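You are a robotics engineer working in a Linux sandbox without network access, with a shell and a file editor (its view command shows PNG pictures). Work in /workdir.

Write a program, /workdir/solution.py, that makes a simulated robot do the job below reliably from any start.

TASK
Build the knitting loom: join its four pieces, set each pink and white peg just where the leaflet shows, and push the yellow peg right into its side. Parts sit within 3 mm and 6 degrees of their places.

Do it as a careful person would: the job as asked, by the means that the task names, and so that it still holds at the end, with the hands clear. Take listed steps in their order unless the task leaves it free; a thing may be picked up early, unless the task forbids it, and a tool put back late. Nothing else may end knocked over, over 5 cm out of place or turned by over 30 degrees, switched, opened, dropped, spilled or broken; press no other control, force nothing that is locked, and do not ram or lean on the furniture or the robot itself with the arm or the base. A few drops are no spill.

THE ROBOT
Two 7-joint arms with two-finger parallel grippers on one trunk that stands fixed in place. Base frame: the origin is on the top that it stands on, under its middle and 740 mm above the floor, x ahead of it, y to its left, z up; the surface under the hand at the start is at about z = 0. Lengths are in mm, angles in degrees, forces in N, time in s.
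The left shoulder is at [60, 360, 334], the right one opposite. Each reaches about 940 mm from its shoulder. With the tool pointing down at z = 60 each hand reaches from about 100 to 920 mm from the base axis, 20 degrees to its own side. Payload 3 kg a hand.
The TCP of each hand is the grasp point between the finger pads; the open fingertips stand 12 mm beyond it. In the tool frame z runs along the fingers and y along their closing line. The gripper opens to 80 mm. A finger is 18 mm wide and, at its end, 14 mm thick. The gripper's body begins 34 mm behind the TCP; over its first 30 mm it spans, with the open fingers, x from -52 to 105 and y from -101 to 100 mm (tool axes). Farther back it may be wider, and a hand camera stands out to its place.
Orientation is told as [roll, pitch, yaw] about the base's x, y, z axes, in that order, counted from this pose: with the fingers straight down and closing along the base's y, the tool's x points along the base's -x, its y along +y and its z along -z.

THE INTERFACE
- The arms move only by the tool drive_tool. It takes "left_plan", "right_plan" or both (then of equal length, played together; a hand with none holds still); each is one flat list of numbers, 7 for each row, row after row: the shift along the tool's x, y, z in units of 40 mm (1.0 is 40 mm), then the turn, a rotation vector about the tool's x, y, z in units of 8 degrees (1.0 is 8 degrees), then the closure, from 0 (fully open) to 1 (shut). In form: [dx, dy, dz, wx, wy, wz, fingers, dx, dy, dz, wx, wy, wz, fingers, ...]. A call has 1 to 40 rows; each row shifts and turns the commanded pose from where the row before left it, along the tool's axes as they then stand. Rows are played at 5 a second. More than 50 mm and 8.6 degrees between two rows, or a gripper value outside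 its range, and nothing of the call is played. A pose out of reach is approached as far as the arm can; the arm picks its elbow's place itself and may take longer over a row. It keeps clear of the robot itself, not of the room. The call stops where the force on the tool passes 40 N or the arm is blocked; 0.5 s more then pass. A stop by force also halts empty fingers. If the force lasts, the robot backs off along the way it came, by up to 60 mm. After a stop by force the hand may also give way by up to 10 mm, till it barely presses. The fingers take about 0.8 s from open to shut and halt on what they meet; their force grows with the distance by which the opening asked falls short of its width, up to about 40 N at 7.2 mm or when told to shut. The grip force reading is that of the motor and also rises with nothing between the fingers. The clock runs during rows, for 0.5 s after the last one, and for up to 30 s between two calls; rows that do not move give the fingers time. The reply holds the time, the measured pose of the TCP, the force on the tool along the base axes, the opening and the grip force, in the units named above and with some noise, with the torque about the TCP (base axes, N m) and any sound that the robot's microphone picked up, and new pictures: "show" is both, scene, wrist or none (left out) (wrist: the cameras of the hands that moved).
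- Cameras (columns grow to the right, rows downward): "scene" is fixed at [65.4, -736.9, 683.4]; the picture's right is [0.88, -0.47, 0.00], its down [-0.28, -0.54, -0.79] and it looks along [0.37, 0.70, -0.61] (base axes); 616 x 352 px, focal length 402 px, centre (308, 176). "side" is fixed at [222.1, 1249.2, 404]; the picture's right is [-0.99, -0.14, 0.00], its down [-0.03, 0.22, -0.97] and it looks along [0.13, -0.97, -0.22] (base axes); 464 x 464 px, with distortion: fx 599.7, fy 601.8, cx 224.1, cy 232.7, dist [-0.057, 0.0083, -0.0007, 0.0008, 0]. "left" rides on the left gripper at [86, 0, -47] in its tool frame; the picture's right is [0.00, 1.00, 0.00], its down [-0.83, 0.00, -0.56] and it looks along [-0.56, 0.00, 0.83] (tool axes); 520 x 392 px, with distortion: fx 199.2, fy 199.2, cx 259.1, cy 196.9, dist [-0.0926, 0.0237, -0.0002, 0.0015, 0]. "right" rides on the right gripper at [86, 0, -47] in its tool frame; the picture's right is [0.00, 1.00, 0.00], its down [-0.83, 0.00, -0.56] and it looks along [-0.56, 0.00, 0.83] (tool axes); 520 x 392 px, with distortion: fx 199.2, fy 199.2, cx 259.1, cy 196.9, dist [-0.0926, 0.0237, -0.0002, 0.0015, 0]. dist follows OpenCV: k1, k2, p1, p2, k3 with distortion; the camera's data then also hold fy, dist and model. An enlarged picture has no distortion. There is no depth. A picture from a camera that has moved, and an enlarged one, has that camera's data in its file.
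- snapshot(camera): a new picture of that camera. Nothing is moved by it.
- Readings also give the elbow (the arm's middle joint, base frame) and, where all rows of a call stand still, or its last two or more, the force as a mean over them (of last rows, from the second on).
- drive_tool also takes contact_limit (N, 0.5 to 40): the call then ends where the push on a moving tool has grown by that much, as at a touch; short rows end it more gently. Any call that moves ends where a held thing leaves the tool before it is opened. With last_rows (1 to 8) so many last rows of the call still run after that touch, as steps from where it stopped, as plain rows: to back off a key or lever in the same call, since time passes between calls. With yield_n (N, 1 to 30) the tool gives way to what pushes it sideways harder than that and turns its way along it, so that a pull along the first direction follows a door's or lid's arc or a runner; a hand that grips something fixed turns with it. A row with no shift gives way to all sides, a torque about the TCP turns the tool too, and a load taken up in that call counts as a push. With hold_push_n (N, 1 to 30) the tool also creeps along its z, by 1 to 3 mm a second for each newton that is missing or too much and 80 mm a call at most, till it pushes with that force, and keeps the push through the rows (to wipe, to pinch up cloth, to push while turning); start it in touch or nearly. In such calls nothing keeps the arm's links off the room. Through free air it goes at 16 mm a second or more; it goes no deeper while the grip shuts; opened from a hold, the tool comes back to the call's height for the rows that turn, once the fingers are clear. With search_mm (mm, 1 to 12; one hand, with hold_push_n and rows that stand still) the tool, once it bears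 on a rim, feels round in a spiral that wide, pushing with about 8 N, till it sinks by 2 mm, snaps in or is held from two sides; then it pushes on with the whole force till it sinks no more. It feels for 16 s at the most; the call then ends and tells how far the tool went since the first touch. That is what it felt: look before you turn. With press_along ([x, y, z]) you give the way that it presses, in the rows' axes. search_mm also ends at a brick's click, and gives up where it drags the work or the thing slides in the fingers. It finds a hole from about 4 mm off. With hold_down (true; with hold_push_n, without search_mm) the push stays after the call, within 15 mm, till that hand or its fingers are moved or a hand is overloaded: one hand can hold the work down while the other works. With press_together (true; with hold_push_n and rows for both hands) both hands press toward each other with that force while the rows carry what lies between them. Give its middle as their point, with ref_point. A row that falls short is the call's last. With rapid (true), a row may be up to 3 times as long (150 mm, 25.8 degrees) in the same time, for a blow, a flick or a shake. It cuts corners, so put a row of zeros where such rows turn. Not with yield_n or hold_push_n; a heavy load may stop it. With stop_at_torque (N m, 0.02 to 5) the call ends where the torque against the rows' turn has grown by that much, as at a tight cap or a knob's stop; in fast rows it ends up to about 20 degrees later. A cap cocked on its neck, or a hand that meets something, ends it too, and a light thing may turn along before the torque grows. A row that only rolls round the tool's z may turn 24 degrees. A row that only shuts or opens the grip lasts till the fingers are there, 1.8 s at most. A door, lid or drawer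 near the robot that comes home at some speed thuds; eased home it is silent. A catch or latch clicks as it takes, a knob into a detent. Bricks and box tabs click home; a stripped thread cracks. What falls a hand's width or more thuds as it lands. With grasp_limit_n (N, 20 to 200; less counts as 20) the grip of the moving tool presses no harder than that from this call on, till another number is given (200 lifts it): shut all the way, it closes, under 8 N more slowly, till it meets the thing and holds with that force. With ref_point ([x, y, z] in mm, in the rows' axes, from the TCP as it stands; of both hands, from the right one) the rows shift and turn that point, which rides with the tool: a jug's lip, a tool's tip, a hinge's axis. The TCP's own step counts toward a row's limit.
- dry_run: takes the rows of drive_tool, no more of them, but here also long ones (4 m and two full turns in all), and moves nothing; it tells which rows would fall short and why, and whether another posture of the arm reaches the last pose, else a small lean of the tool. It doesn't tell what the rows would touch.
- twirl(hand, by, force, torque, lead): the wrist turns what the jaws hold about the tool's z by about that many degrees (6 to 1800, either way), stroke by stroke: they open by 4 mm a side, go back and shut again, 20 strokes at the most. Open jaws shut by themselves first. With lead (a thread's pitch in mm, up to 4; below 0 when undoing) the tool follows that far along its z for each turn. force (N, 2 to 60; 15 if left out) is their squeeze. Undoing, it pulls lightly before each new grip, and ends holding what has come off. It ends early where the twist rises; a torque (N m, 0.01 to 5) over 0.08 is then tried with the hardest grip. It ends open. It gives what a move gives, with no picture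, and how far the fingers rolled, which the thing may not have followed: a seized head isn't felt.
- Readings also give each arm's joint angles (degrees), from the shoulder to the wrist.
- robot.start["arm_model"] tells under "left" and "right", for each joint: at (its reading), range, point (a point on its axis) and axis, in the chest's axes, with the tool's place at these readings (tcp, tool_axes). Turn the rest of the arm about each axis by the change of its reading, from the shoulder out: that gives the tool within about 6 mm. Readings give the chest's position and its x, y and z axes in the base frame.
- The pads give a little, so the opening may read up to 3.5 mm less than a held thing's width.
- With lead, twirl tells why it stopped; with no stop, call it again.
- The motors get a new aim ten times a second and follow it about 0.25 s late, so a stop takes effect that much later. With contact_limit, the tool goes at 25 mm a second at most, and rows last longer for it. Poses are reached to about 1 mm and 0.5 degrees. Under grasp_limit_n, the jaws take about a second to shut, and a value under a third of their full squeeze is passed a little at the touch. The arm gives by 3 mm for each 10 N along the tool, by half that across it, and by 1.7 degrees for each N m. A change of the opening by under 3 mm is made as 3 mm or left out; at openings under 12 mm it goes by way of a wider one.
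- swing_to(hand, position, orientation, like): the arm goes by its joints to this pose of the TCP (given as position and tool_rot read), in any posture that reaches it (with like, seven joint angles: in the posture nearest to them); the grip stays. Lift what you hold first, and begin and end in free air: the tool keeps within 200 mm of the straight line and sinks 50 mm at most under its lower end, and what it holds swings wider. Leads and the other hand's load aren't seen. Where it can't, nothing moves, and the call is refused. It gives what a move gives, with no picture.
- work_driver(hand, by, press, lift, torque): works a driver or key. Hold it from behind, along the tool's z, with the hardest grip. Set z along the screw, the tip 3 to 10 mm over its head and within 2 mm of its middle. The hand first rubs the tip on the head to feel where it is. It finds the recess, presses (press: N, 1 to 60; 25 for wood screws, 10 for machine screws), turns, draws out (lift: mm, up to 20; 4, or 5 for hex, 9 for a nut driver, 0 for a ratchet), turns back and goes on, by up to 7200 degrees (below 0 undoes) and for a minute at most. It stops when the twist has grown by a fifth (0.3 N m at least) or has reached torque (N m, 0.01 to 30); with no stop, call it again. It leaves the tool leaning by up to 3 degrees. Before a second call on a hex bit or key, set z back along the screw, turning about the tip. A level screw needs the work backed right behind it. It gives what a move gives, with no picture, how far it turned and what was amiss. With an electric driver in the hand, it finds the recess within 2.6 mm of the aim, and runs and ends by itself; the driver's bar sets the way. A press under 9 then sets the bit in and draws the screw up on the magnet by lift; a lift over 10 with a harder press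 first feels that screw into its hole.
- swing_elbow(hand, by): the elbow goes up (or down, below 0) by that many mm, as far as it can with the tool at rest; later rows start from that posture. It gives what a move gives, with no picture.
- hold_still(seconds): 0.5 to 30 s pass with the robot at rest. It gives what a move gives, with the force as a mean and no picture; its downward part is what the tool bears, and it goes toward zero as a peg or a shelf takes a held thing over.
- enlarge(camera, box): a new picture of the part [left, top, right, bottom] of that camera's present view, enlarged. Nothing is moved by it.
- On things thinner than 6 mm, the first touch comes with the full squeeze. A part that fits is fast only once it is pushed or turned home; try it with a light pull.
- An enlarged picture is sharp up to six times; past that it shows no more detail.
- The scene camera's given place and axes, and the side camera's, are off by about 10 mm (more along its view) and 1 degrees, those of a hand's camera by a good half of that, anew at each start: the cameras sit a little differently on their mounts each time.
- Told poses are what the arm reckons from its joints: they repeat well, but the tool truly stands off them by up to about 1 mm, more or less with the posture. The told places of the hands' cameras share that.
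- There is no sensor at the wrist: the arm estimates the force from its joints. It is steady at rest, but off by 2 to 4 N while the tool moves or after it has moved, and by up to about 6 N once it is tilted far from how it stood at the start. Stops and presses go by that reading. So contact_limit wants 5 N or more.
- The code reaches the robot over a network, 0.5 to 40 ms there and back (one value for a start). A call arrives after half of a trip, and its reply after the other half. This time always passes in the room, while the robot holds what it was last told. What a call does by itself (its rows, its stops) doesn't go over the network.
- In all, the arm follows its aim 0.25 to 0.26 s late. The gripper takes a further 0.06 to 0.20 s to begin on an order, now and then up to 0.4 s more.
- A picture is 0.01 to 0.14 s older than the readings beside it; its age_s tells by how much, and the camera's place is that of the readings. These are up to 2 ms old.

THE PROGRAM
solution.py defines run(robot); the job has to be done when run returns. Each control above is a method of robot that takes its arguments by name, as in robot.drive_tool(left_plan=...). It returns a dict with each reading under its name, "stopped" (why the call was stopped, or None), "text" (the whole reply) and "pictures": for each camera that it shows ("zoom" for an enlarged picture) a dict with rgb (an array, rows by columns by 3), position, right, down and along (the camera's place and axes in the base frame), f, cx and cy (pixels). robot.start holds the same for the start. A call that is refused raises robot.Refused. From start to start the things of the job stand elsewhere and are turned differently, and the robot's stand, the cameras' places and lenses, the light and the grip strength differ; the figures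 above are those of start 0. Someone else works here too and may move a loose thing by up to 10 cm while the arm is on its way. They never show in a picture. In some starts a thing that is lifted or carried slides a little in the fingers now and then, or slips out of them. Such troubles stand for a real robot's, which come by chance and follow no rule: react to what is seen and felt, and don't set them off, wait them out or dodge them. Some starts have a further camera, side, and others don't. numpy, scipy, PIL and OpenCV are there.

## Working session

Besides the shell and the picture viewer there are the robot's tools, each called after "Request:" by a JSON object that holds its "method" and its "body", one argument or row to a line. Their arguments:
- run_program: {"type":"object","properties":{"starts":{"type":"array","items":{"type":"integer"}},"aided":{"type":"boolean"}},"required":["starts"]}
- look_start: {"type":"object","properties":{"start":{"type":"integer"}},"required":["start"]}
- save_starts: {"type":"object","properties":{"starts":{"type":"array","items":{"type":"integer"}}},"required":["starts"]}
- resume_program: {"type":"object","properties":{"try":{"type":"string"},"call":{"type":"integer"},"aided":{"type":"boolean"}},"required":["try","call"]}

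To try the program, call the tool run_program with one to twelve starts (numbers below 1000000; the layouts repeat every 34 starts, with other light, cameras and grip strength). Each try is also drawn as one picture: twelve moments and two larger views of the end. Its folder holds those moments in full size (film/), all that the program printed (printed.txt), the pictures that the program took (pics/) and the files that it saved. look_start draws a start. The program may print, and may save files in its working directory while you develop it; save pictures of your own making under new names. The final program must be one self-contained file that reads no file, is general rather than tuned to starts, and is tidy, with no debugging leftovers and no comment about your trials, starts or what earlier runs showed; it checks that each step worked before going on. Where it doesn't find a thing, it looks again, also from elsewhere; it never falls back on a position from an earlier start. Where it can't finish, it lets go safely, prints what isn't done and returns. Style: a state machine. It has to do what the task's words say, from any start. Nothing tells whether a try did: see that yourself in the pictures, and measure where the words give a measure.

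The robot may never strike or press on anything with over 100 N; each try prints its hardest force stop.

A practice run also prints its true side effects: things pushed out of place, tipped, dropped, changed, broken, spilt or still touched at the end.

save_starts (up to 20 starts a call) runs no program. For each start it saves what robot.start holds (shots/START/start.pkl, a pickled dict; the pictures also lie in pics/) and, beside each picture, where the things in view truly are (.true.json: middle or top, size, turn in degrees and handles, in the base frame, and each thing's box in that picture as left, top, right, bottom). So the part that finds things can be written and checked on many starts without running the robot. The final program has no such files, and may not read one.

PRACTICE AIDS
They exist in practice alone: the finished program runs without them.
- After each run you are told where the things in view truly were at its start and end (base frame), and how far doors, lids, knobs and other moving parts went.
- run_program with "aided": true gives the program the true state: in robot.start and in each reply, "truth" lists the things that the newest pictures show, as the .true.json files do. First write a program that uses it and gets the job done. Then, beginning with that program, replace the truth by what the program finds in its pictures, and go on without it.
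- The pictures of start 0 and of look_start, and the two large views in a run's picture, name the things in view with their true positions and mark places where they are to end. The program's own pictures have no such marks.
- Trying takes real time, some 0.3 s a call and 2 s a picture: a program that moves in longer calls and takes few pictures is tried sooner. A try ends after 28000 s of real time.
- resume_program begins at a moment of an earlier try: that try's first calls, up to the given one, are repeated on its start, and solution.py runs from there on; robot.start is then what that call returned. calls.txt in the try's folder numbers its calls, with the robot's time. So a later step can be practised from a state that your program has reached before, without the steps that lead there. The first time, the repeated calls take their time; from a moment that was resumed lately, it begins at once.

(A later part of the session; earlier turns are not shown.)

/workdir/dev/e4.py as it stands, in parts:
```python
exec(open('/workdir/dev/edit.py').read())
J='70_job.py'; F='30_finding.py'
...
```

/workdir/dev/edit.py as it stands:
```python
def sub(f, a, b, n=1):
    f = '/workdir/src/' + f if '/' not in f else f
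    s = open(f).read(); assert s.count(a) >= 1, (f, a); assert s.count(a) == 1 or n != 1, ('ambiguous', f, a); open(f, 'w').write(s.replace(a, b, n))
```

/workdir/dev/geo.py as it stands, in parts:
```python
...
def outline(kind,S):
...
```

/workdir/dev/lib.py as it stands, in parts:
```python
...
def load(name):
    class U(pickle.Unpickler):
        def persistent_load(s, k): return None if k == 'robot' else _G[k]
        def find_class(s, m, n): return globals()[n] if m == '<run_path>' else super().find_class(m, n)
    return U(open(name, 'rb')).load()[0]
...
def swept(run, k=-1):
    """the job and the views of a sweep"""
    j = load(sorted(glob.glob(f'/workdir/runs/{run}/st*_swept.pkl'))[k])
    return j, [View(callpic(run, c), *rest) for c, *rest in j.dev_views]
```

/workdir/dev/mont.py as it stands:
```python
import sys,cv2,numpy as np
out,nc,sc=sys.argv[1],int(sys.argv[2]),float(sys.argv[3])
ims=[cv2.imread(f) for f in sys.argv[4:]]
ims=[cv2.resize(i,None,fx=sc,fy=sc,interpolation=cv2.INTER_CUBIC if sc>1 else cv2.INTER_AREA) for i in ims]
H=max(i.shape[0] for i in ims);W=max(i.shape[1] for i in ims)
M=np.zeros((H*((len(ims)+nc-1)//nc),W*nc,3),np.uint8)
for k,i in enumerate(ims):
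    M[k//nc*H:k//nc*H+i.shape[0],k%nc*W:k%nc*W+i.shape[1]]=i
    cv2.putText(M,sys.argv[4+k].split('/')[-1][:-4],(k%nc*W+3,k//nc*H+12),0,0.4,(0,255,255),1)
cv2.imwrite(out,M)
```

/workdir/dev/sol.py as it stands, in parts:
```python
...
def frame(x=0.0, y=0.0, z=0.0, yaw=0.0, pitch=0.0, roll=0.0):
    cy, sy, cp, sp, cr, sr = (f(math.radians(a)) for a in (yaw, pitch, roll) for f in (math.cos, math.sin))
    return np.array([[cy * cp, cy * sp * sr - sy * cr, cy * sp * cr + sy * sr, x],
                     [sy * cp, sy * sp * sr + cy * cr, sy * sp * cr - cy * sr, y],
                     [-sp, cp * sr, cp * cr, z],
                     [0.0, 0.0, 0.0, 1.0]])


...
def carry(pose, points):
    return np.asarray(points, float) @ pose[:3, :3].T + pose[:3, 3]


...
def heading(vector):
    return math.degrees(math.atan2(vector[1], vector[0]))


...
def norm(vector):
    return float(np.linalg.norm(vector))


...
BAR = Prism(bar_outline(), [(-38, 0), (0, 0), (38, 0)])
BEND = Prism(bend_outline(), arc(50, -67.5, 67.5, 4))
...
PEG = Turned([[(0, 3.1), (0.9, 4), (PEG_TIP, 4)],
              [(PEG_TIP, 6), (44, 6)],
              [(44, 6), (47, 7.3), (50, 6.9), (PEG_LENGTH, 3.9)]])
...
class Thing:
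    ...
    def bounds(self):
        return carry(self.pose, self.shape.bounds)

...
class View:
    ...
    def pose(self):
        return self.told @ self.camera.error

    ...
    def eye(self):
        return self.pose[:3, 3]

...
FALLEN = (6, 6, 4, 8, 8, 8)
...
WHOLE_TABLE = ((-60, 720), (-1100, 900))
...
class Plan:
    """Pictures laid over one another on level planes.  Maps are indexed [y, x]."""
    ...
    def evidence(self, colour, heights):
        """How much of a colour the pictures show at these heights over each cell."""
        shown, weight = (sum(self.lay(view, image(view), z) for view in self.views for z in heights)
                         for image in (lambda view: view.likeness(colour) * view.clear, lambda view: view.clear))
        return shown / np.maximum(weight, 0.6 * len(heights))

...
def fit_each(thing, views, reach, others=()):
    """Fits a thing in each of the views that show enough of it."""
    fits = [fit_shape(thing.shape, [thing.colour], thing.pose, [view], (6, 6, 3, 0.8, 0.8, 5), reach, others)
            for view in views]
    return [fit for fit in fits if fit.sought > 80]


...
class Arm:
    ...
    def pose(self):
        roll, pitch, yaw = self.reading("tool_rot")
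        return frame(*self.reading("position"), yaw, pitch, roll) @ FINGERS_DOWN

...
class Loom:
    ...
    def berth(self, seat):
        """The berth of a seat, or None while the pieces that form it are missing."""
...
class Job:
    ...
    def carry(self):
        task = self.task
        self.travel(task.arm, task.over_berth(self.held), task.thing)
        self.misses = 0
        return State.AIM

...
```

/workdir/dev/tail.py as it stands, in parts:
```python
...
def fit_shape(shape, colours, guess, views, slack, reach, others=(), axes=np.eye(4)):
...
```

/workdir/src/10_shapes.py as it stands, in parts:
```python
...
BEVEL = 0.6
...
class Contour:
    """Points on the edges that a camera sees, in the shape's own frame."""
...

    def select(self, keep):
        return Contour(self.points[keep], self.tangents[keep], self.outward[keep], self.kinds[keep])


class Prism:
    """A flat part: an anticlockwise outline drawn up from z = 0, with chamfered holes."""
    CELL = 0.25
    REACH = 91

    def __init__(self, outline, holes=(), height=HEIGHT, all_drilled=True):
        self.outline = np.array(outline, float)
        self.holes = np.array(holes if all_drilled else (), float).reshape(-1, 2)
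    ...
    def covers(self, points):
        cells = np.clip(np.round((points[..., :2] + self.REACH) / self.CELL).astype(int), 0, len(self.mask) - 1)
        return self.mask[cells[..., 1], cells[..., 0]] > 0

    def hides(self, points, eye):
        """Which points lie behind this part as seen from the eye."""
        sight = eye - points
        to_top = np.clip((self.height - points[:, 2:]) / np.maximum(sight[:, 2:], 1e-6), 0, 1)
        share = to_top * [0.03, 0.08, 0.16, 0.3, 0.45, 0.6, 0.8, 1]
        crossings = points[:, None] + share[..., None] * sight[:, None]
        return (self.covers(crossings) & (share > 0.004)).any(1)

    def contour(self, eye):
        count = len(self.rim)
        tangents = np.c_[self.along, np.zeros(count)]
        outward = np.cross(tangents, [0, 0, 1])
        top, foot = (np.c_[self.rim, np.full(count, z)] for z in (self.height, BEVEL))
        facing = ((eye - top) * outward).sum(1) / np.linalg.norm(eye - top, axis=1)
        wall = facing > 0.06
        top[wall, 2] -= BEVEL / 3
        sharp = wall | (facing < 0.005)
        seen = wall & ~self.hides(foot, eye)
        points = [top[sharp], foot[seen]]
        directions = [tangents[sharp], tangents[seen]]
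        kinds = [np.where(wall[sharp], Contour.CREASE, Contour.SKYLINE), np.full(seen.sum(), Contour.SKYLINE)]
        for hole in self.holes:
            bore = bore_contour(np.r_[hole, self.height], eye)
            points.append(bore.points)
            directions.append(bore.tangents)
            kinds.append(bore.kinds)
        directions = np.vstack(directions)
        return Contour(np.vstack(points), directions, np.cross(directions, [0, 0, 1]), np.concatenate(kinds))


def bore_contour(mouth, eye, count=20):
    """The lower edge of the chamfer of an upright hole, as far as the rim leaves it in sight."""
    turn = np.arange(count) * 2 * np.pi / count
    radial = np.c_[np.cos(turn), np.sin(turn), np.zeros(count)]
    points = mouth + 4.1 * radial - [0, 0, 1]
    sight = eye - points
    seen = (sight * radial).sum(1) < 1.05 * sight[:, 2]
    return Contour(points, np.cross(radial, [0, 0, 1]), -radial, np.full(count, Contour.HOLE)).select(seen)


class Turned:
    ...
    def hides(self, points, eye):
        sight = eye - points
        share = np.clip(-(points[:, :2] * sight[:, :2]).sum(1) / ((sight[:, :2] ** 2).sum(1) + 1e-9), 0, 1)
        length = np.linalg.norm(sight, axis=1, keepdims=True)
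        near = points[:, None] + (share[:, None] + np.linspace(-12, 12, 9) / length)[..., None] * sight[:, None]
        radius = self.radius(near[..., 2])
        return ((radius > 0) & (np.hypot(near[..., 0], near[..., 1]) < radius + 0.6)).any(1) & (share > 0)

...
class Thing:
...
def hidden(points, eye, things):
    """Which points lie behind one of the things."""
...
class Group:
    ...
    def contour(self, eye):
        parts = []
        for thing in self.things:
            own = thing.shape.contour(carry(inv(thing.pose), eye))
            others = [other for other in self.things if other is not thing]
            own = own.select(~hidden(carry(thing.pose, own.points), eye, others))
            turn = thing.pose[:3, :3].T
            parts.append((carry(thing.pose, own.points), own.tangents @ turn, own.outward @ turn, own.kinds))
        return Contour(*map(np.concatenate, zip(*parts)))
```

View /tmp/c.png

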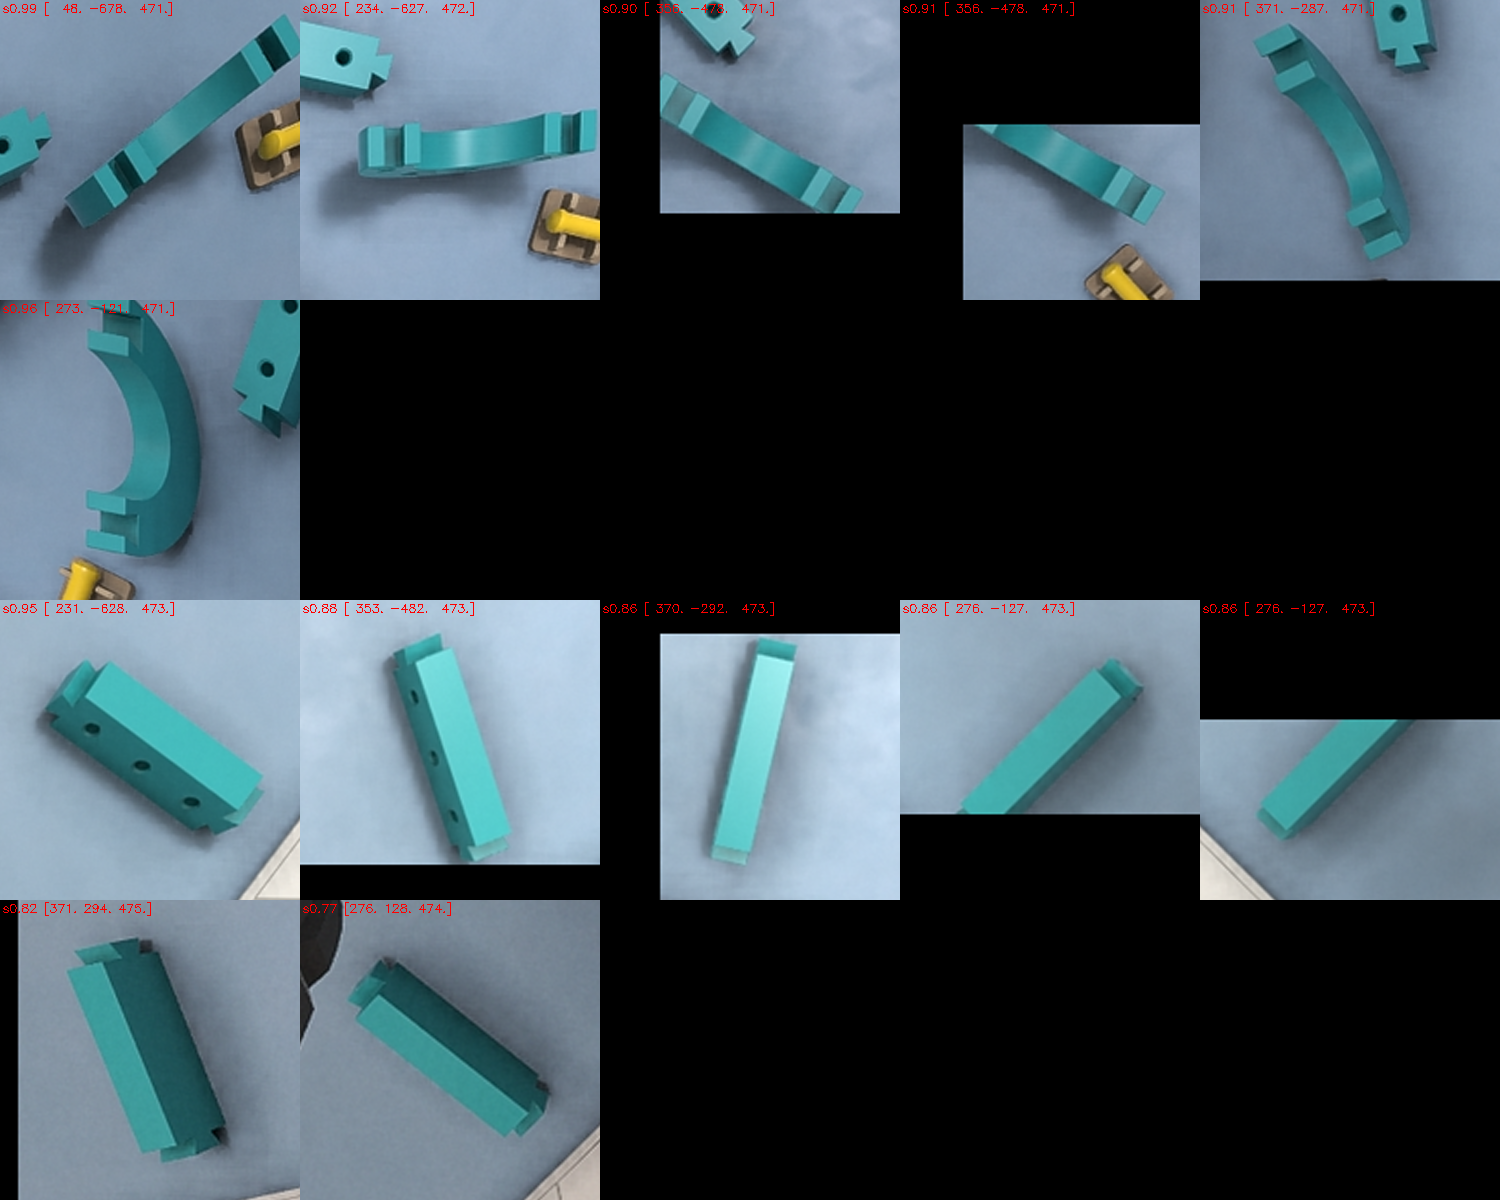

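```bash
cd /workdir && cat > dev/f2.py <<'EOF'
exec(open('/workdir/dev/lib.py').read())
import re
for run in sorted(glob.glob('runs/0[3-5]*_start*')):
    if int(run[5:8]) < 38 or not os.path.exists(run + '/log.txt'): continue
    L = open(run + '/log.txt').read().split('\n')
    for k, l in enumerate(L):
        if l.startswith('CARRY'):
            c = int(l.split()[2])
            try: j = load(f'{run}/st{c:04d}_carry.pkl')
            except Exception as e: continue
            t = j.task
            if t.thing.shape is PEG: continue
            g = t.grasp.pose
            al = heading(g[:2, 3]) if t.thing.shape is BEND else g[0, 3]
            nxt = [x for x in L[k+1:k+9]]
            fits = [x for x in nxt if 'fit' in x and ' P ' in x]
            tr = [x for x in nxt[:8] if 'TROUBLE' in x or '!' in x]
            f0 = fits[0].split(' q ')[1] if fits else ''
            if tr or not fits or float(f0.split()[0]) < .85: print(run[5:], c, t.thing.name, round(al), t.berth.seat, '|', f0[:70], '|', len(fits), (tr or [''])[0][:110])
EOF
python dev/f2.py
```

```text
038_start45 85 teal bend -30 right bend | 0.78 n 134 [-0.09 -0.01  0.85] [ 0.16 -0.2  -0.05] | 5 
038_start45 116 teal bend -75  | 0.71 n 179 [-1.29 -0.25  0.37] [ 0.07 -0.51  0.47] | 5 
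038_start60 166 teal bar 19 teal bar | 0.84 n 174 [ 0.27  0.04 -0.14] [0.09 0.21 0.08] | 5 
038_start75 66 teal bend 30  | 0.04 n 140 [ 0.1  -0.44  0.62] [ 0.22 -0.32  0.27] | 5     ! 70 drive_tool stopped in row 4 (left hand): the force on the tool changed by as much as was asked; the c
038_start75 100 teal bend 30 left bend | 0.75 n 137 [-0.91  0.35  0.05] [-0.05  0.03 -1.03] | 5 
038_start75 130 teal bend -30  | 0.82 n 141 [ 0.86 -0.15  0.65] [ 1.05  0.24 -1.58] | 5 
038_start75 146 teal bend -30 right bend | 0.74 n 129 [-0.63 -0.39 -0.13] [ 0.04 -0.21  0.78] | 5 
038_start77 84 teal bend 30 left bend | 0.81 n 156 [-0.93  0.35  0.35] [ 0.12 -0.02 -0.77] | 5 
038_start90 86 teal bend 30 left bend | 0.17 n 133 [ 0.84  0.1  -0.54] [1.02 0.41 0.84] | 5   TROUBLE the teal bend is not seen in the hand
038_start90 152 teal bend 15 left bend | 0.81 n 149 [0.61 0.08 0.14] [-0.2  -0.05  1.21] | 5 
038_start90 183 teal bend 0  | 0.69 n 153 [-1.33  0.4   0.27] [ 0.45 -0.5   0.28] | 5 
038_start90 201 teal bend -30 right bend | 0.72 n 148 [ 0.34 -0.06  0.09] [-0.09 -0.01  0.07] | 5 
038_start90 221 teal bar -45  | 0.93 n 187 [ 0.11 -0.01  0.06] [-0.26 -0.28 -0.21] | 2     ! 225 drive_tool stopped in row 5 (left hand): the force on the tool changed by as much as was asked; the 
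042_start36 64 teal bar 0  |  | 0     ! 65 drive_tool stopped in row 21 (left hand): the held thing left the tool; the commanded pose is now the
042_start36 169 teal bend 0  | 0.84 n 147 [1.43 0.46 0.31] [-1.28 -0.1   2.03] | 5 
042_start36 184 teal bend -30 right bend | 0.75 n 160 [ 0.47 -0.29  0.73] [ 0.12  2.72 -0.9 ] | 5 
042_start40 97 purple bar -19 purple bar | 0.64 n 177 [-0.46  0.05  0.31] [-0.26 -0.04 -0.21] | 5 
042_start40 116 teal bend -30 right bend | 0.82 n 129 [-0.47 -0.04  0.21] [-0.14 -0.09 -0.14] | 5 
042_start59 87 teal bend -45 right bend | 0.83 n 178 [-0.05 -0.23  0.61] [-0.1  -0.04  0.07] | 5 
042_start59 112 teal bend 45 left bend | 0.83 n 184 [0.82 0.49 0.57] [ 0.11 -0.14 -0.42] | 5 
042_start64 129 teal bend -30 right bend | 0.84 n 146 [-0.26 -0.34  0.12] [-0.02 -0.12 -0.27] | 5 
042_start67 64 purple bar -19 purple bar | 0.77 n 188 [-0.11  0.01  0.21] [ 0.07 -0.11  0.08] | 5 
042_start67 86 teal bend -30 right bend | 0.81 n 137 [-0.59 -0.09 -0.36] [-0.09 -0.13  0.32] | 5 
042_start67 119 teal bend 60  | 0.43 n 179 [-1.7   0.02  0.77] [-0.22 -0.47 -0.58] | 5 
042_start67 135 teal bend 30 left bend | 0.82 n 137 [ 0.49  0.24 -0.27] [ 0.12 -0.12 -0.02] | 5 
042_start68 102 teal bend 30 left bend | 0.78 n 166 [-0.41  0.19 -1.09] [-0.26 -0.23 -0.32] | 5 
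042_start91 86 teal bend -30 right bend | 0.8 n 141 [-0.57 -0.25  0.43] [-0.23 -0.08  0.54] | 5 
042_start91 120 teal bend -75  | 0.18 n 240 [0.72 0.28 0.99] [ 0.72 -2.02 -0.53] | 5 
042_start91 135 teal bend 30 left bend | 0.84 n 136 [ 0.41 -0.15  0.47] [ 0.37 -0.12  0.95] | 5 
046_start36 128 purple bar 0 purple bar | 0.92 n 211 [-0.23  0.08 -0.05] [-0.34  0.14 -0.01] | 1     ! 131 drive_tool stopped in row 2 (left hand): the force on the tool changed by as much as was asked; the 
047_start36 64 teal bar -45  | 0.1 n 153 [ 0.92 -0.31 -0.37] [-0.57  1.3  -0.69] | 5 
048_start110 66 purple bar 19  | 0.56 n 179 [ 0.2   0.16 -0.4 ] [ 0.08  0.01 -0.34] | 5 
048_start110 105 teal bend 30 left bend | 0.82 n 146 [ 0.07  0.1  -0.75] [ 0.23 -0.13  0.06] | 5 
048_start114 138 teal bend -30 right bend | 0.78 n 132 [ 0.04 -0.16 -0.01] [-0.12 -0.19 -0.2 ] | 5 
048_start115 64 teal bend 30  | 0.78 n 135 [0.17 0.32 0.44] [-0.01 -0.1  -0.05] | 5 
048_start115 80 teal bend -30  | 0.84 n 143 [-0.36 -0.27  0.21] [ 0.15 -0.18  0.24] | 5 
048_start117 84 teal bend -30 right bend | 0.79 n 131 [-0.7   0.12  0.14] [ 0.04 -0.29 -0.7 ] | 5 
048_start117 137 teal bar 0 teal bar |  | 0     ! 138 drive_tool stopped in row 4 (left hand): the held thing left the tool; the commanded pose is now the
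048_start118 66 purple bar -19 purple bar | 0.62 n 177 [ 0.56 -0.12  0.02] [ 0.24 -0.13  0.07] | 5 
048_start118 88 teal bend 45 left bend |  | 0     ! 89 drive_tool stopped in row 18 (left hand): the held thing left the tool; the commanded pose is now the
048_start118 152 teal bend -60  | 0.79 n 171 [ 0.04 -0.08  0.62] [ 0.12  0.17 -0.57] | 5 
048_start118 199 teal bend -45  |  | 0     ! 200 drive_tool stopped in row 5 (right hand): the held thing left the tool; the commanded pose is now th
048_start118 279 teal bend 30 left bend | 0.83 n 132 [-0.22  0.16  0.1 ] [-0.01 -0.23 -0.02] | 5 
048_start119 68 teal bend 30  | 0.76 n 140 [-0.57  0.33  0.28] [ 0.03 -0.24 -0.65] | 5 
048_start119 86 teal bend -75  | 0.83 n 189 [-1.14 -0.8   0.12] [-0.1  -0.24  0.85] | 5 
048_start119 173 teal bar 0 teal bar | 0.84 n 193 [-0.34 -0.02  0.49] [-0.09 -0.28 -0.16] | 5 
048_start120 85 teal bend 30 left bend | 0.82 n 153 [-0.61  0.36 -0.23] [ 0.24 -0.13 -0.51] | 5 
048_start120 134 teal bar 0  | 0.55 n 190 [-0.47 -0.03  0.67] [ 0.2   0.11 -0.56] | 5 
051_start121 64 teal bend -30  | 0.83 n 154 [-0.06 -0.3  -0.02] [-0.27 -0.05 -0.13] | 5 
051_start121 124 teal bend 60  | 0.79 n 188 [ 0.22 -0.21  0.28] [-0.15 -0.17  0.36] | 5 
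051_start122 65 purple bar 0 purple bar | 0.83 n 212 [0.09 0.03 0.02] [ 0.03 -0.01 -0.02] | 5 
051_start122 84 teal bend -45 right bend | 0.78 n 185 [-0.07 -0.1   0.28] [ 0.1  -0.11 -0.19] | 5 
051_start122 114 teal bend 45 left bend | 0.09 n 178 [-0.41 -0.14  0.19] [0.41 0.45 0.1 ] | 5   TROUBLE the teal bend is not seen in the hand
051_start123 135 teal bend -30 right bend | 0.84 n 134 [-0.11 -0.28  0.13] [-0.25 -0.22  0.19] | 5 
051_start126 85 teal bend 45 left bend | 0.84 n 191 [ 0.18  0.06 -0.07] [ 0.27 -0.05  0.27] | 5 
051_start126 112 teal bend -45 right bend |  | 0     ! 113 drive_tool stopped in row 7 (left hand): the held thing left the tool; the commanded pose is now the
051_start129 132 teal bend 45 left bend |  | 0     ! 133 drive_tool stopped in row 4 (right hand): the held thing left the tool; the commanded pose is now th
051_start129 195 teal bend 30 left bend | 0.84 n 154 [-0.59  0.35  0.09] [-0.01 -0.21 -0.38] | 5 
051_start129 227 teal bar 0 teal bar |  | 0     ! 228 drive_tool stopped in row 4 (right hand): the held thing left the tool; the commanded pose is now th
051_start133 65 teal bend -45  | 0.74 n 185 [ 0.09 -0.23 -0.06] [ 0.11 -0.12 -0.23] | 5 
051_start133 101 teal bend 30 left bend | 0.84 n 141 [-0.52  0.23  0.24] [ 0.15 -0.19 -0.36] | 5 
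051_start134 84 teal bend 30 left bend | 0.82 n 158 [-0.03  0.34  0.11] [ 0.14 -0.14 -0.23] | 5 
```

```bash
cd /workdir && for x in "038_start90 86" "038_start75 66" "042_start91 120" "047_start36 64" "042_start67 119"; do set -- $x; echo == $x; grep -A9 "^CARRY call $2 " runs/$1/log.txt | cut -c1-150; done; python dev/mont.py /tmp/a.png 3 0.6 runs/038_start90/d0088_aim.jpg runs/038_start75/d0068_aim.jpg runs/042_start91/d0122_aim.jpg runs/047_start36/d0066_aim.jpg runs/042_start67/d0121_aim.jpg
```

```text
== 038_start90 86
CARRY call 86 clock 123.3 real 1151
AIM call 87 clock 129.5 real 1157
      fit 88 P teal r 2 q 0.17 n 133 [ 0.84  0.1  -0.54] [1.02 0.41 0.84]
      fit 88 P teal r 2 q 0.1 n 135 [ 0.06  0.54 -0.04] [ 0.59  0.82 -0.01]
      fit 88 P teal r 2 q 0.15 n 143 [-0.41 -0.41  0.49] [-0.1   0.2  -0.31]
      fit 88 P teal r 2 q 0.15 n 143 [-1.15 -0.18  0.33] [0.65 0.16 0.58]
      fit 88 P teal r 9 q 0.43 n 146 [-0.15  0.94 14.68] [-0.17 19.81  0.67]
  TROUBLE the teal bend is not seen in the hand
RECOVER call 88 clock 129.5 real 1158
    ! 91 drive_tool stopped in row 8 (left hand): the force on the tool changed by as much as was asked; the commanded pose now lies on the row's line
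== 038_start75 66
CARRY call 66 clock 86.1 real 1135
AIM call 67 clock 90.1 real 1139
      fit 68 P teal r 2 q 0.04 n 140 [ 0.1  -0.44  0.62] [ 0.22 -0.32  0.27]
      fit 68 P teal r 2 q 0.14 n 139 [ 1.73 -0.11  0.49] [ 0.82  0.59 -0.09]
      fit 68 P teal r 2 q 0.22 n 145 [ 1.58 -0.08 -0.16] [-0.53  0.9   0.93]
      fit 68 P teal r 2 q 0.09 n 150 [ 0.02 -0.54 -0.09] [ 0.68 -0.23  0.41]
      fit 68 P teal r 9 q 0.44 n 145 [-0.91 -0.94  8.57] [0.91 1.88 3.72]
LAY call 68 clock 90.1 real 1140
    ! 70 drive_tool stopped in row 4 (left hand): the force on the tool changed by as much as was asked; the commanded pose now lies on the row's line
RELEASE call 70 clock 92.9 real 1143
== 042_start91 120
CARRY call 120 clock 182.6 real 401
AIM call 121 clock 186.9 real 405
      fit 122 P teal r 2 q 0.18 n 240 [0.72 0.28 0.99] [ 0.72 -2.02 -0.53]
      fit 122 P teal r 2 q 0.17 n 231 [1.62 0.44 0.21] [ 0.3  -0.55  0.37]
      fit 122 P teal r 2 q 0.16 n 233 [ 0.71  0.33 -0.48] [ 0.27 -2.61  0.17]
      fit 122 P teal r 2 q 0.07 n 221 [ 1.35  0.25 -0.34] [-0.17  2.45 -0.85]
      fit 122 P teal r 9 q 0.97 n 235 [4.12 2.14 2.42] [-1.88 -0.07  2.74]
LAY call 122 clock 186.9 real 413
RELEASE call 124 clock 190.9 real 417
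CHECK call 126 clock 193.4 real 419
== 047_start36 64
CARRY call 64 clock 77.0 real 6
AIM call 65 clock 81.6 real 10
      fit 66 P teal r 2 q 0.1 n 153 [ 0.92 -0.31 -0.37] [-0.57  1.3  -0.69]
      fit 66 P teal r 2 q 0.1 n 153 [ 0.55 -0.37  0.04] [-0.56  1.11 -0.68]
      fit 66 P teal r 2 q 0.13 n 166 [-0.37 -0.17 -0.1 ] [-0.13 -0.94 -1.26]
      fit 66 P teal r 2 q 0.12 n 172 [0.4  0.8  0.12] [-0.17  1.67  0.18]
      fit 66 P teal r 9 q 0.14 n 165 [1.68 1.37 3.22] [-0.9   1.29  0.42]
LAY call 66 clock 81.6 real 11
RELEASE call 68 clock 84.6 real 14
CHECK call 70 clock 87.0 real 15
== 042_start67 119
CARRY call 119 clock 171.3 real 370
AIM call 120 clock 177.1 real 376
      fit 121 P teal r 2 q 0.43 n 179 [-1.7   0.02  0.77] [-0.22 -0.47 -0.58]
      fit 121 P teal r 2 q 0.15 n 184 [-0.13  0.44 -0.51] [-0.65 -0.27 -0.3 ]
      fit 121 P teal r 2 q 0.07 n 188 [-0.43  0.35 -0.17] [ 1.   -0.81  0.18]
      fit 121 P teal r 2 q 0.15 n 188 [ 1.   -0.63 -0.13] [-0.13  0.34  0.42]
      fit 121 P teal r 9 q 0.4 n 178 [-3.96 -0.3   2.81] [ 0.53 -0.23 -0.56]
LAY call 121 clock 177.1 real 381
RELEASE call 123 clock 180.3 real 385
CHECK call 125 clock 182.6 real 389
```

View /tmp/a.png

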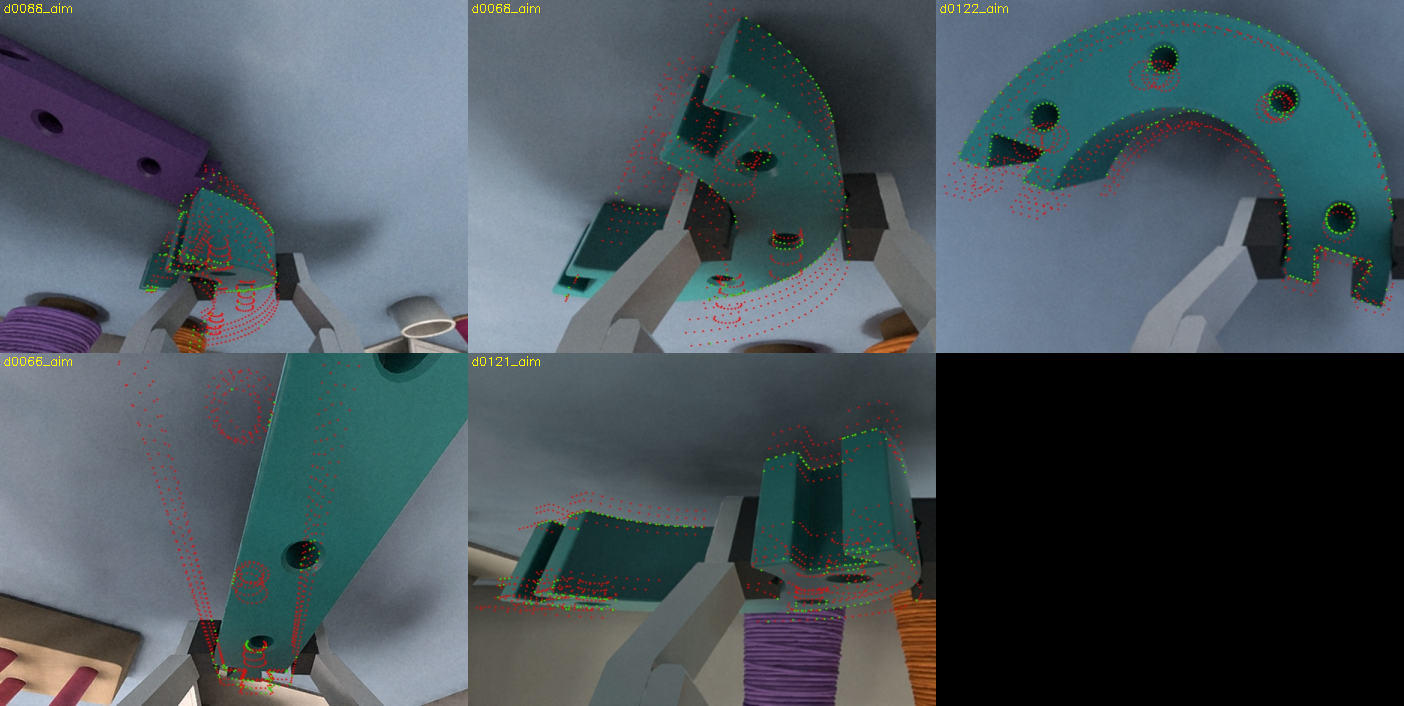

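```bash
cd /workdir && cp -r src /tmp/src_before_C && cat dev/edit.py
python - <<'EOF'
exec(open('dev/edit.py').read())
sub('10_shapes.py', '''    def select(self, keep):
        return Contour(self.points[keep], self.tangents[keep], self.outward[keep], self.kinds[keep])
''', '''    def select(self, keep):
        return Contour(self.points[keep], self.tangents[keep], self.outward[keep], self.kinds[keep])

    def moved(self, pose):
        turn = pose[:3, :3].T
        return Contour(carry(pose, self.points), self.tangents @ turn, self.outward @ turn, self.kinds)

    @staticmethod
    def joined(parts):
        return Contour(*map(np.concatenate, zip(*(vars(part).values() for part in parts))))
''')
s = open('src/10_shapes.py').read()
a = s.index('    def hides(self, points, eye):\n        """Which points lie behind this part')
b = s.index('def bore_contour')
s = s[:a] + '''    def hides(self, points, eye):
        """Which points lie behind this part as seen from the eye."""
        sight = eye - points
        low, high = (np.transpose(self.box)[:, None] - points) / (sight + 1e-9)
        enter, leave = np.clip([np.minimum(low, high).max(1), np.maximum(low, high).min(1)], 0, 1)[..., None]
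        share = enter + (leave - enter) * [0.03, 0.08, 0.16, 0.3, 0.45, 0.6, 0.8, 1]
        crossings = points[:, None] + share[..., None] * sight[:, None]
        return (self.covers(crossings) & (share > 0.004) & (leave > enter)).any(1)

    def contour(self, eye):
        parts = [self._rim_contour(eye, self.height, 1), self._rim_contour(eye, 0, -1)]
        if eye[2] > self.height:
            parts += [bore_contour(np.r_[hole, self.height], eye) for hole in self.holes]
        if eye[2] - self.middle[2] < 0.25 * norm(eye - self.middle):
            parts.append(self._corner_contour(eye))
        return Contour.joined(parts)

    def _rim_contour(self, eye, level, up):
        """The edge round the upper or the lower face."""
        points = np.c_[self.rim, np.full(len(self.rim), level)]
        tangents = np.c_[self.along, np.zeros(len(self.rim))]
        outward = np.cross(tangents, [0, 0, 1])
        facing = ((eye - points) * outward).sum(1) / np.linalg.norm(eye - points, axis=1)
        wall, face = facing > 0.06, up * (eye[2] - level) > 0
        points[wall, 2] -= up * (BEVEL / 3 if face else BEVEL)
        seen = wall | (facing < 0.005) if face else wall & ~self.hides(points, eye)
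        kinds = np.where(wall & face, Contour.CREASE, Contour.SKYLINE)
        return Contour(points, tangents, outward + [0, 0, up], kinds).select(seen)

    def _corner_contour(self, eye):
        """The edges from face to face at the outline's jutting corners."""
        sides = np.roll(self.outline, -1, 0) - self.outline
        after = np.cross(np.c_[sides, np.zeros(len(sides))], [0, 0, 1]) / np.linalg.norm(sides, axis=1, keepdims=True)
        before = np.roll(after, 1, 0)
        corners, heights = np.nonzero(np.outer(np.cross(before, after)[:, 2] > 0.5, np.ones(8)))
        outward = (before + after)[corners]
        points = np.c_[self.outline[corners], self.height * (heights + 1) / 9] - BEVEL / 3 * outward
        walls = sum(((eye - points) * normals[corners]).sum(1) > 0 for normals in (before, after))
        contour = Contour(points, np.tile([0, 0, 1], (len(points), 1)), outward,
                          np.where(walls == 2, Contour.CREASE, Contour.SKYLINE))
        return contour.select((walls > 0) & ~self.hides(points + BEVEL * outward, eye))


''' + s[b:]
open('src/10_shapes.py', 'w').write(s)
sub('10_shapes.py', '''            own = thing.shape.contour(carry(inv(thing.pose), eye))
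            others = [other for other in self.things if other is not thing]
            own = own.select(~hidden(carry(thing.pose, own.points), eye, others))
            turn = thing.pose[:3, :3].T
            parts.append((carry(thing.pose, own.points), own.tangents @ turn, own.outward @ turn, own.kinds))
        return Contour(*map(np.concatenate, zip(*parts)))
''', '''            own = thing.shape.contour(carry(inv(thing.pose), eye)).moved(thing.pose)
            parts.append(own.select(~hidden(own.points, eye, [other for other in self.things if other is not thing])))
        return Contour.joined(parts)
''')
EOF
cat dev/build.sh; grep -n "full(len(self.rim), level)" src/10_shapes.py
```

```text
def sub(f, a, b, n=1):
    f = '/workdir/src/' + f if '/' not in f else f
    s = open(f).read(); assert s.count(a) >= 1, (f, a); assert s.count(a) == 1 or n != 1, ('ambiguous', f, a); open(f, 'w').write(s.replace(a, b, n))
#!/bin/bash
cd /workdir; python3 - "$@" <<'P'
import glob,sys
parts=[open(f).read().strip('\n') for f in sorted(glob.glob('src/*.py'))]
open('dev/sol.py','w').write('\n\n\n'.join(parts)+'\n')
open('solution.py','w').write('\n\n\n'.join(parts+[open(f).read().strip('\n') for f in sys.argv[1:]])+'\n')
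P
86:        points = np.c_[self.rim, np.full(len(self.rim), level)]
```

```bash
cd /workdir && bash dev/build.sh dev/tail.py && cat > dev/f3.py <<'EOF'
exec(open('/workdir/dev/lib.py').read())
def kernel(shape):
    points = np.mgrid[-84:85:7, -84:85:7, -10:33:7].reshape(3, -1).T.astype(float)
    inside = shape.covers(points) & (np.abs(points[:, 2] - 11) < 11)
    near = ~inside & (cKDTree(points[inside]).query(points)[0] < 14.5)
    keep = inside | near
    return points[keep], (inside / inside.sum() - near / near.sum())[keep]
def search(volume, origin, cell, shape, seed):
    points, weights = kernel(shape)
    centre = points[weights > 0].mean(0); points = np.float32(points - centre)
    random = np.random.default_rng(0)
    turns, places = Rotation.random(1500, random), np.tile(seed, (1500, 1))
    for spread in (12, 8, 5, 3, 2):
        cells = np.int32((points @ np.float32(turns.inv().as_matrix()) + np.float32(places - origin)[:, None]) / cell + .5)
        cells = np.clip(cells, 0, np.array(volume.shape) - 1)
        scores = volume[cells[..., 0], cells[..., 1], cells[..., 2]] @ weights
        order = np.argsort(-scores)
        pose = np.eye(4); pose[:3, :3] = turns[order[0]].as_matrix(); pose[:3, 3] = places[order[0]]
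        best = np.repeat(order[:30], 20)
        turns = Rotation.from_rotvec(random.normal(0, spread, (len(best), 3)), degrees=True) * turns[best]
        places = places[best] + random.normal(0, spread / 2, (len(best), 3))
    return pose @ frame(*-centre), scores.max()
from scipy import ndimage
for run in sys.argv[1:]:
    j, views = swept(run)
    t0 = time.time()
    plan = Plan(views, WHOLE_TABLE, 4.0)
    for colour in ('teal', 'purple'):
        volume = np.dstack([plan.evidence(colour, [z]).T * (z > 0) for z in range(-2, 140, 4)]) ** 3
        print(colour, 'volume', time.time() - t0)
        origin = np.r_[plan.origin, -2]
        labels, n = ndimage.label(volume > 0.4)
        sizes = np.bincount(labels.ravel())[1:]
        for k in np.argsort(-sizes)[:4]:
            if sizes[k] < 200: continue
            seed = origin + 4 * np.argwhere(labels == k + 1).mean(0)
            print(' cluster', sizes[k], seed)
            for shape in (BAR, BEND):
                pose, score = search(volume, origin, 4, shape, seed)
                fit = fit_shape(shape, [colour], pose, views, FALLEN, 10)
                th = Thing(shape, colour, fit.pose)
                print('   ', th.name, round(score, 2), carry(pose, shape.middle), pose[2, :3], '->', th.place, fit.pose[2, :3], 'q', round(fit.quality, 2), round(np.mean([f.quality for f in fit_each(th, views, 5)] or [0]), 2), 'low', th.bounds[:, 2].min().round(1), round(time.time() - t0, 1))
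EOF
python dev/f3.py 053_start129 054_start122 2>&1 | grep -v "  fit "
```

```text
teal volume 2.9182064533233643
 cluster 3268 [371.94 276.04  25.89]
    teal bar 0.48 [388.89 287.21  15.74] [-0.   -0.78 -0.63] -> [389.72 290.76  15.79] [-0.06 -0.82 -0.56] q 0.21 0.22 low -6.2 3.4
    teal bend 0.65 [377.15 274.    13.96] [-0.15 -0.07  0.99] -> [375.37 273.43  11.56] [ 0.   -0.01  1.  ] q 0.73 0.92 low -0.1 3.8
 cluster 3265 [473.41 120.82  23.49]
    teal bar 0.53 [475.82 110.67  11.39] [-0.02  0.   -1.  ] -> [479.18 108.9   10.68] [ 0.02 -0.06 -1.  ] q 0.17 0.19 low -2.1 4.2
    teal bend 0.71 [472.69 119.89  11.14] [ 0.04 -0.05  1.  ] -> [466.82 117.8   11.3 ] [0.   0.01 1.  ] q 0.74 0.95 low -0.3 4.6
 cluster 2023 [ 418.86 -254.44   18.99]
    teal bar 0.83 [ 415.9  -254.67   19.66] [ 0.01 -1.   -0.1 ] -> [ 416.27 -254.66   15.73] [ 0.   -1.    0.01] q 0.78 0.92 low 0.6 5.0
    teal bend 0.57 [ 419.73 -254.75   16.25] [ 0.99 -0.07  0.1 ] -> [ 415.35 -254.19   13.59] [ 0.98 -0.18 -0.03] q 0.28 0.44 low -30.2 5.4
 cluster 290 [ 562.22 -335.21   74.91]
    teal bar 0.18 [ 559.69 -346.38   69.24] [0.49 0.83 0.28] -> [ 555.6  -348.05   67.04] [0.52 0.76 0.39] q 0.28 0.3 low 21.9 5.7
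    teal bend 0.17 [ 549.13 -347.11   82.19] [-0.65 -0.55 -0.53] -> [ 545.92 -342.03   87.12] [-0.63 -0.63 -0.46] q 0.27 0.31 low 44.9 6.0
purple volume 8.113295555114746
 cluster 11858 [659.51 198.92  56.04]
    purple bar 0.33 [667.63 216.03  62.19] [ 0.98 -0.22 -0.02] -> [671.81 214.44  65.96] [ 0.99 -0.17 -0.02] q 0.36 0.41 low -1.5 8.4
    purple bend 0.34 [662.31 202.39  54.28] [ 0.19  0.84 -0.5 ] -> [662.25 205.62  51.96] [ 0.11  0.91 -0.39] q 0.24 0.27 low -15.1 8.8
 cluster 2375 [375.81 173.06  23.48]
    purple bar 0.7 [377.94 171.38  20.4 ] [-0.01  1.   -0.03] -> [377.91 170.33  16.86] [-0.05  1.   -0.02] q 0.34 0.41 low -1.3 9.2
    purple bend 0.55 [379.2  172.12  20.1 ] [ 1.   -0.02 -0.04] -> [379.66 167.31  13.69] [ 1.    0.05 -0.02] q 0.27 0.35 low -22.0 9.6
 cluster 1734 [667.28 -84.79 112.87]
    purple bar 0.59 [664.   -93.19 116.77] [-0.68  0.57  0.46] -> [ 652.11 -101.68  126.54] [-0.72  0.45  0.53] q 0.4 0.25 low 69.3 9.8
    purple bend 0.59 [665.71 -87.19 116.76] [ 0.6  -0.61 -0.51] -> [663.12 -86.32 118.23] [ 0.63 -0.6  -0.49] q 0.3 0.47 low 53.5 10.1
teal volume 2.6430630683898926
 cluster 3277 [ 367.12 -451.18   41.48]
    teal bar 0.69 [ 371.59 -448.67   18.79] [-0.09 -0.99 -0.05] -> [ 371.93 -447.05   22.15] [-0.   -1.    0.01] q 0.48 0.52 low 7.0 3.1
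    teal bend 0.74 [ 367.02 -451.92   32.85] [-0.99  0.11  0.05] -> [ 367.17 -450.82   32.45] [-1.    0.05  0.  ] q 0.84 0.89 low 0.1 3.6
 cluster 3193 [472.36 119.03  23.05]
    teal bar 0.52 [484.56 123.75  15.6 ] [ 0.   -0.97  0.25] -> [482.05 114.34  17.2 ] [ 0.1  -0.98  0.19] q 0.22 0.24 low -5.4 4.0
    teal bend 0.72 [472.08 118.34  12.24] [-0.05 -0.02  1.  ] -> [466.3  116.05  10.43] [0. 0. 1.] q 0.92 0.95 low -0.7 4.4
 cluster 2563 [ 249.86 -454.01   21.21]
    teal bar 0.7 [ 253.47 -452.99   11.58] [-0.02 -0.16  0.99] -> [ 248.59 -454.4    10.61] [-0.01  0.01  1.  ] q 0.93 0.93 low -1.0 4.7
    teal bend 0.53 [ 246.83 -452.24   21.13] [ 0.99  0.01 -0.15] -> [ 249.16 -454.74   16.95] [1.   0.05 0.01] q 0.27 0.3 low -18.9 5.0
 cluster 370 [ 563.86 -385.42   73.2 ]
    teal bar 0.2 [ 558.49 -399.28   69.48] [-0.15 -0.8   0.59] -> [ 558.03 -397.85   67.9 ] [-0.36 -0.75  0.56] q 0.33 0.34 low 30.1 5.3
    teal bend 0.18 [ 569.13 -380.66   68.25] [ 0.22  0.82 -0.53] -> [ 569.37 -382.86   67.81] [ 0.25  0.75 -0.62] q 0.3 0.34 low 4.5 5.6
purple volume 7.62872314453125
 cluster 11684 [659.52 197.89  55.36]
    purple bar 0.32 [665.78 215.7   62.25] [-1.   -0.07 -0.02] -> [670.65 215.74  59.52] [-0.99 -0.17  0.01] q 0.34 0.38 low -7.8 8.0
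    purple bend 0.34 [656.77 204.24  55.95] [ 0.17  0.89 -0.43] -> [657.48 205.54  52.57] [ 0.08  0.92 -0.38] q 0.27 0.26 low -14.1 8.3
 cluster 2367 [372.41 170.53  22.37]
    purple bar 0.72 [374.64 167.15  17.22] [ 0.04  0.99 -0.11] -> [375.08 165.84  13.89] [0.02 0.99 0.15] q 0.33 0.46 low -3.9 8.7
    purple bend 0.58 [372.88 166.44  20.8 ] [ 0.99 -0.02 -0.14] -> [375.85 165.9   15.84] [1.   0.01 0.02] q 0.29 0.36 low -17.3 9.1
 cluster 752 [ 691.82 -107.05   80.12]
    purple bar 0.49 [ 685.26 -112.49   88.25] [ 0.73 -0.35  0.58] -> [ 684.37 -114.41   87.68] [ 0.76 -0.32  0.56] q 0.31 0.35 low 27.9 9.3
    purple bend 0.44 [ 685.42 -118.54   85.77] [0.32 0.75 0.58] -> [ 685.91 -114.05   85.04] [0.45 0.71 0.55] q 0.37 0.51 low 18.7 9.5
 cluster 417 [ 649.   -185.54  127.08]
    purple bar 0.39 [ 646.66 -176.52  141.19] [ 0.75 -0.6   0.27] -> [ 640.93 -176.8   142.99] [ 0.66 -0.65  0.37] q 0.15 0.16 low 89.3 9.8
    purple bend 0.36 [ 645.64 -177.5   143.3 ] [ 0.7  -0.68 -0.2 ] -> [ 639.09 -173.03  142.34] [ 0.62 -0.63 -0.47] q 0.17 0.25 low 76.3 10.1
```

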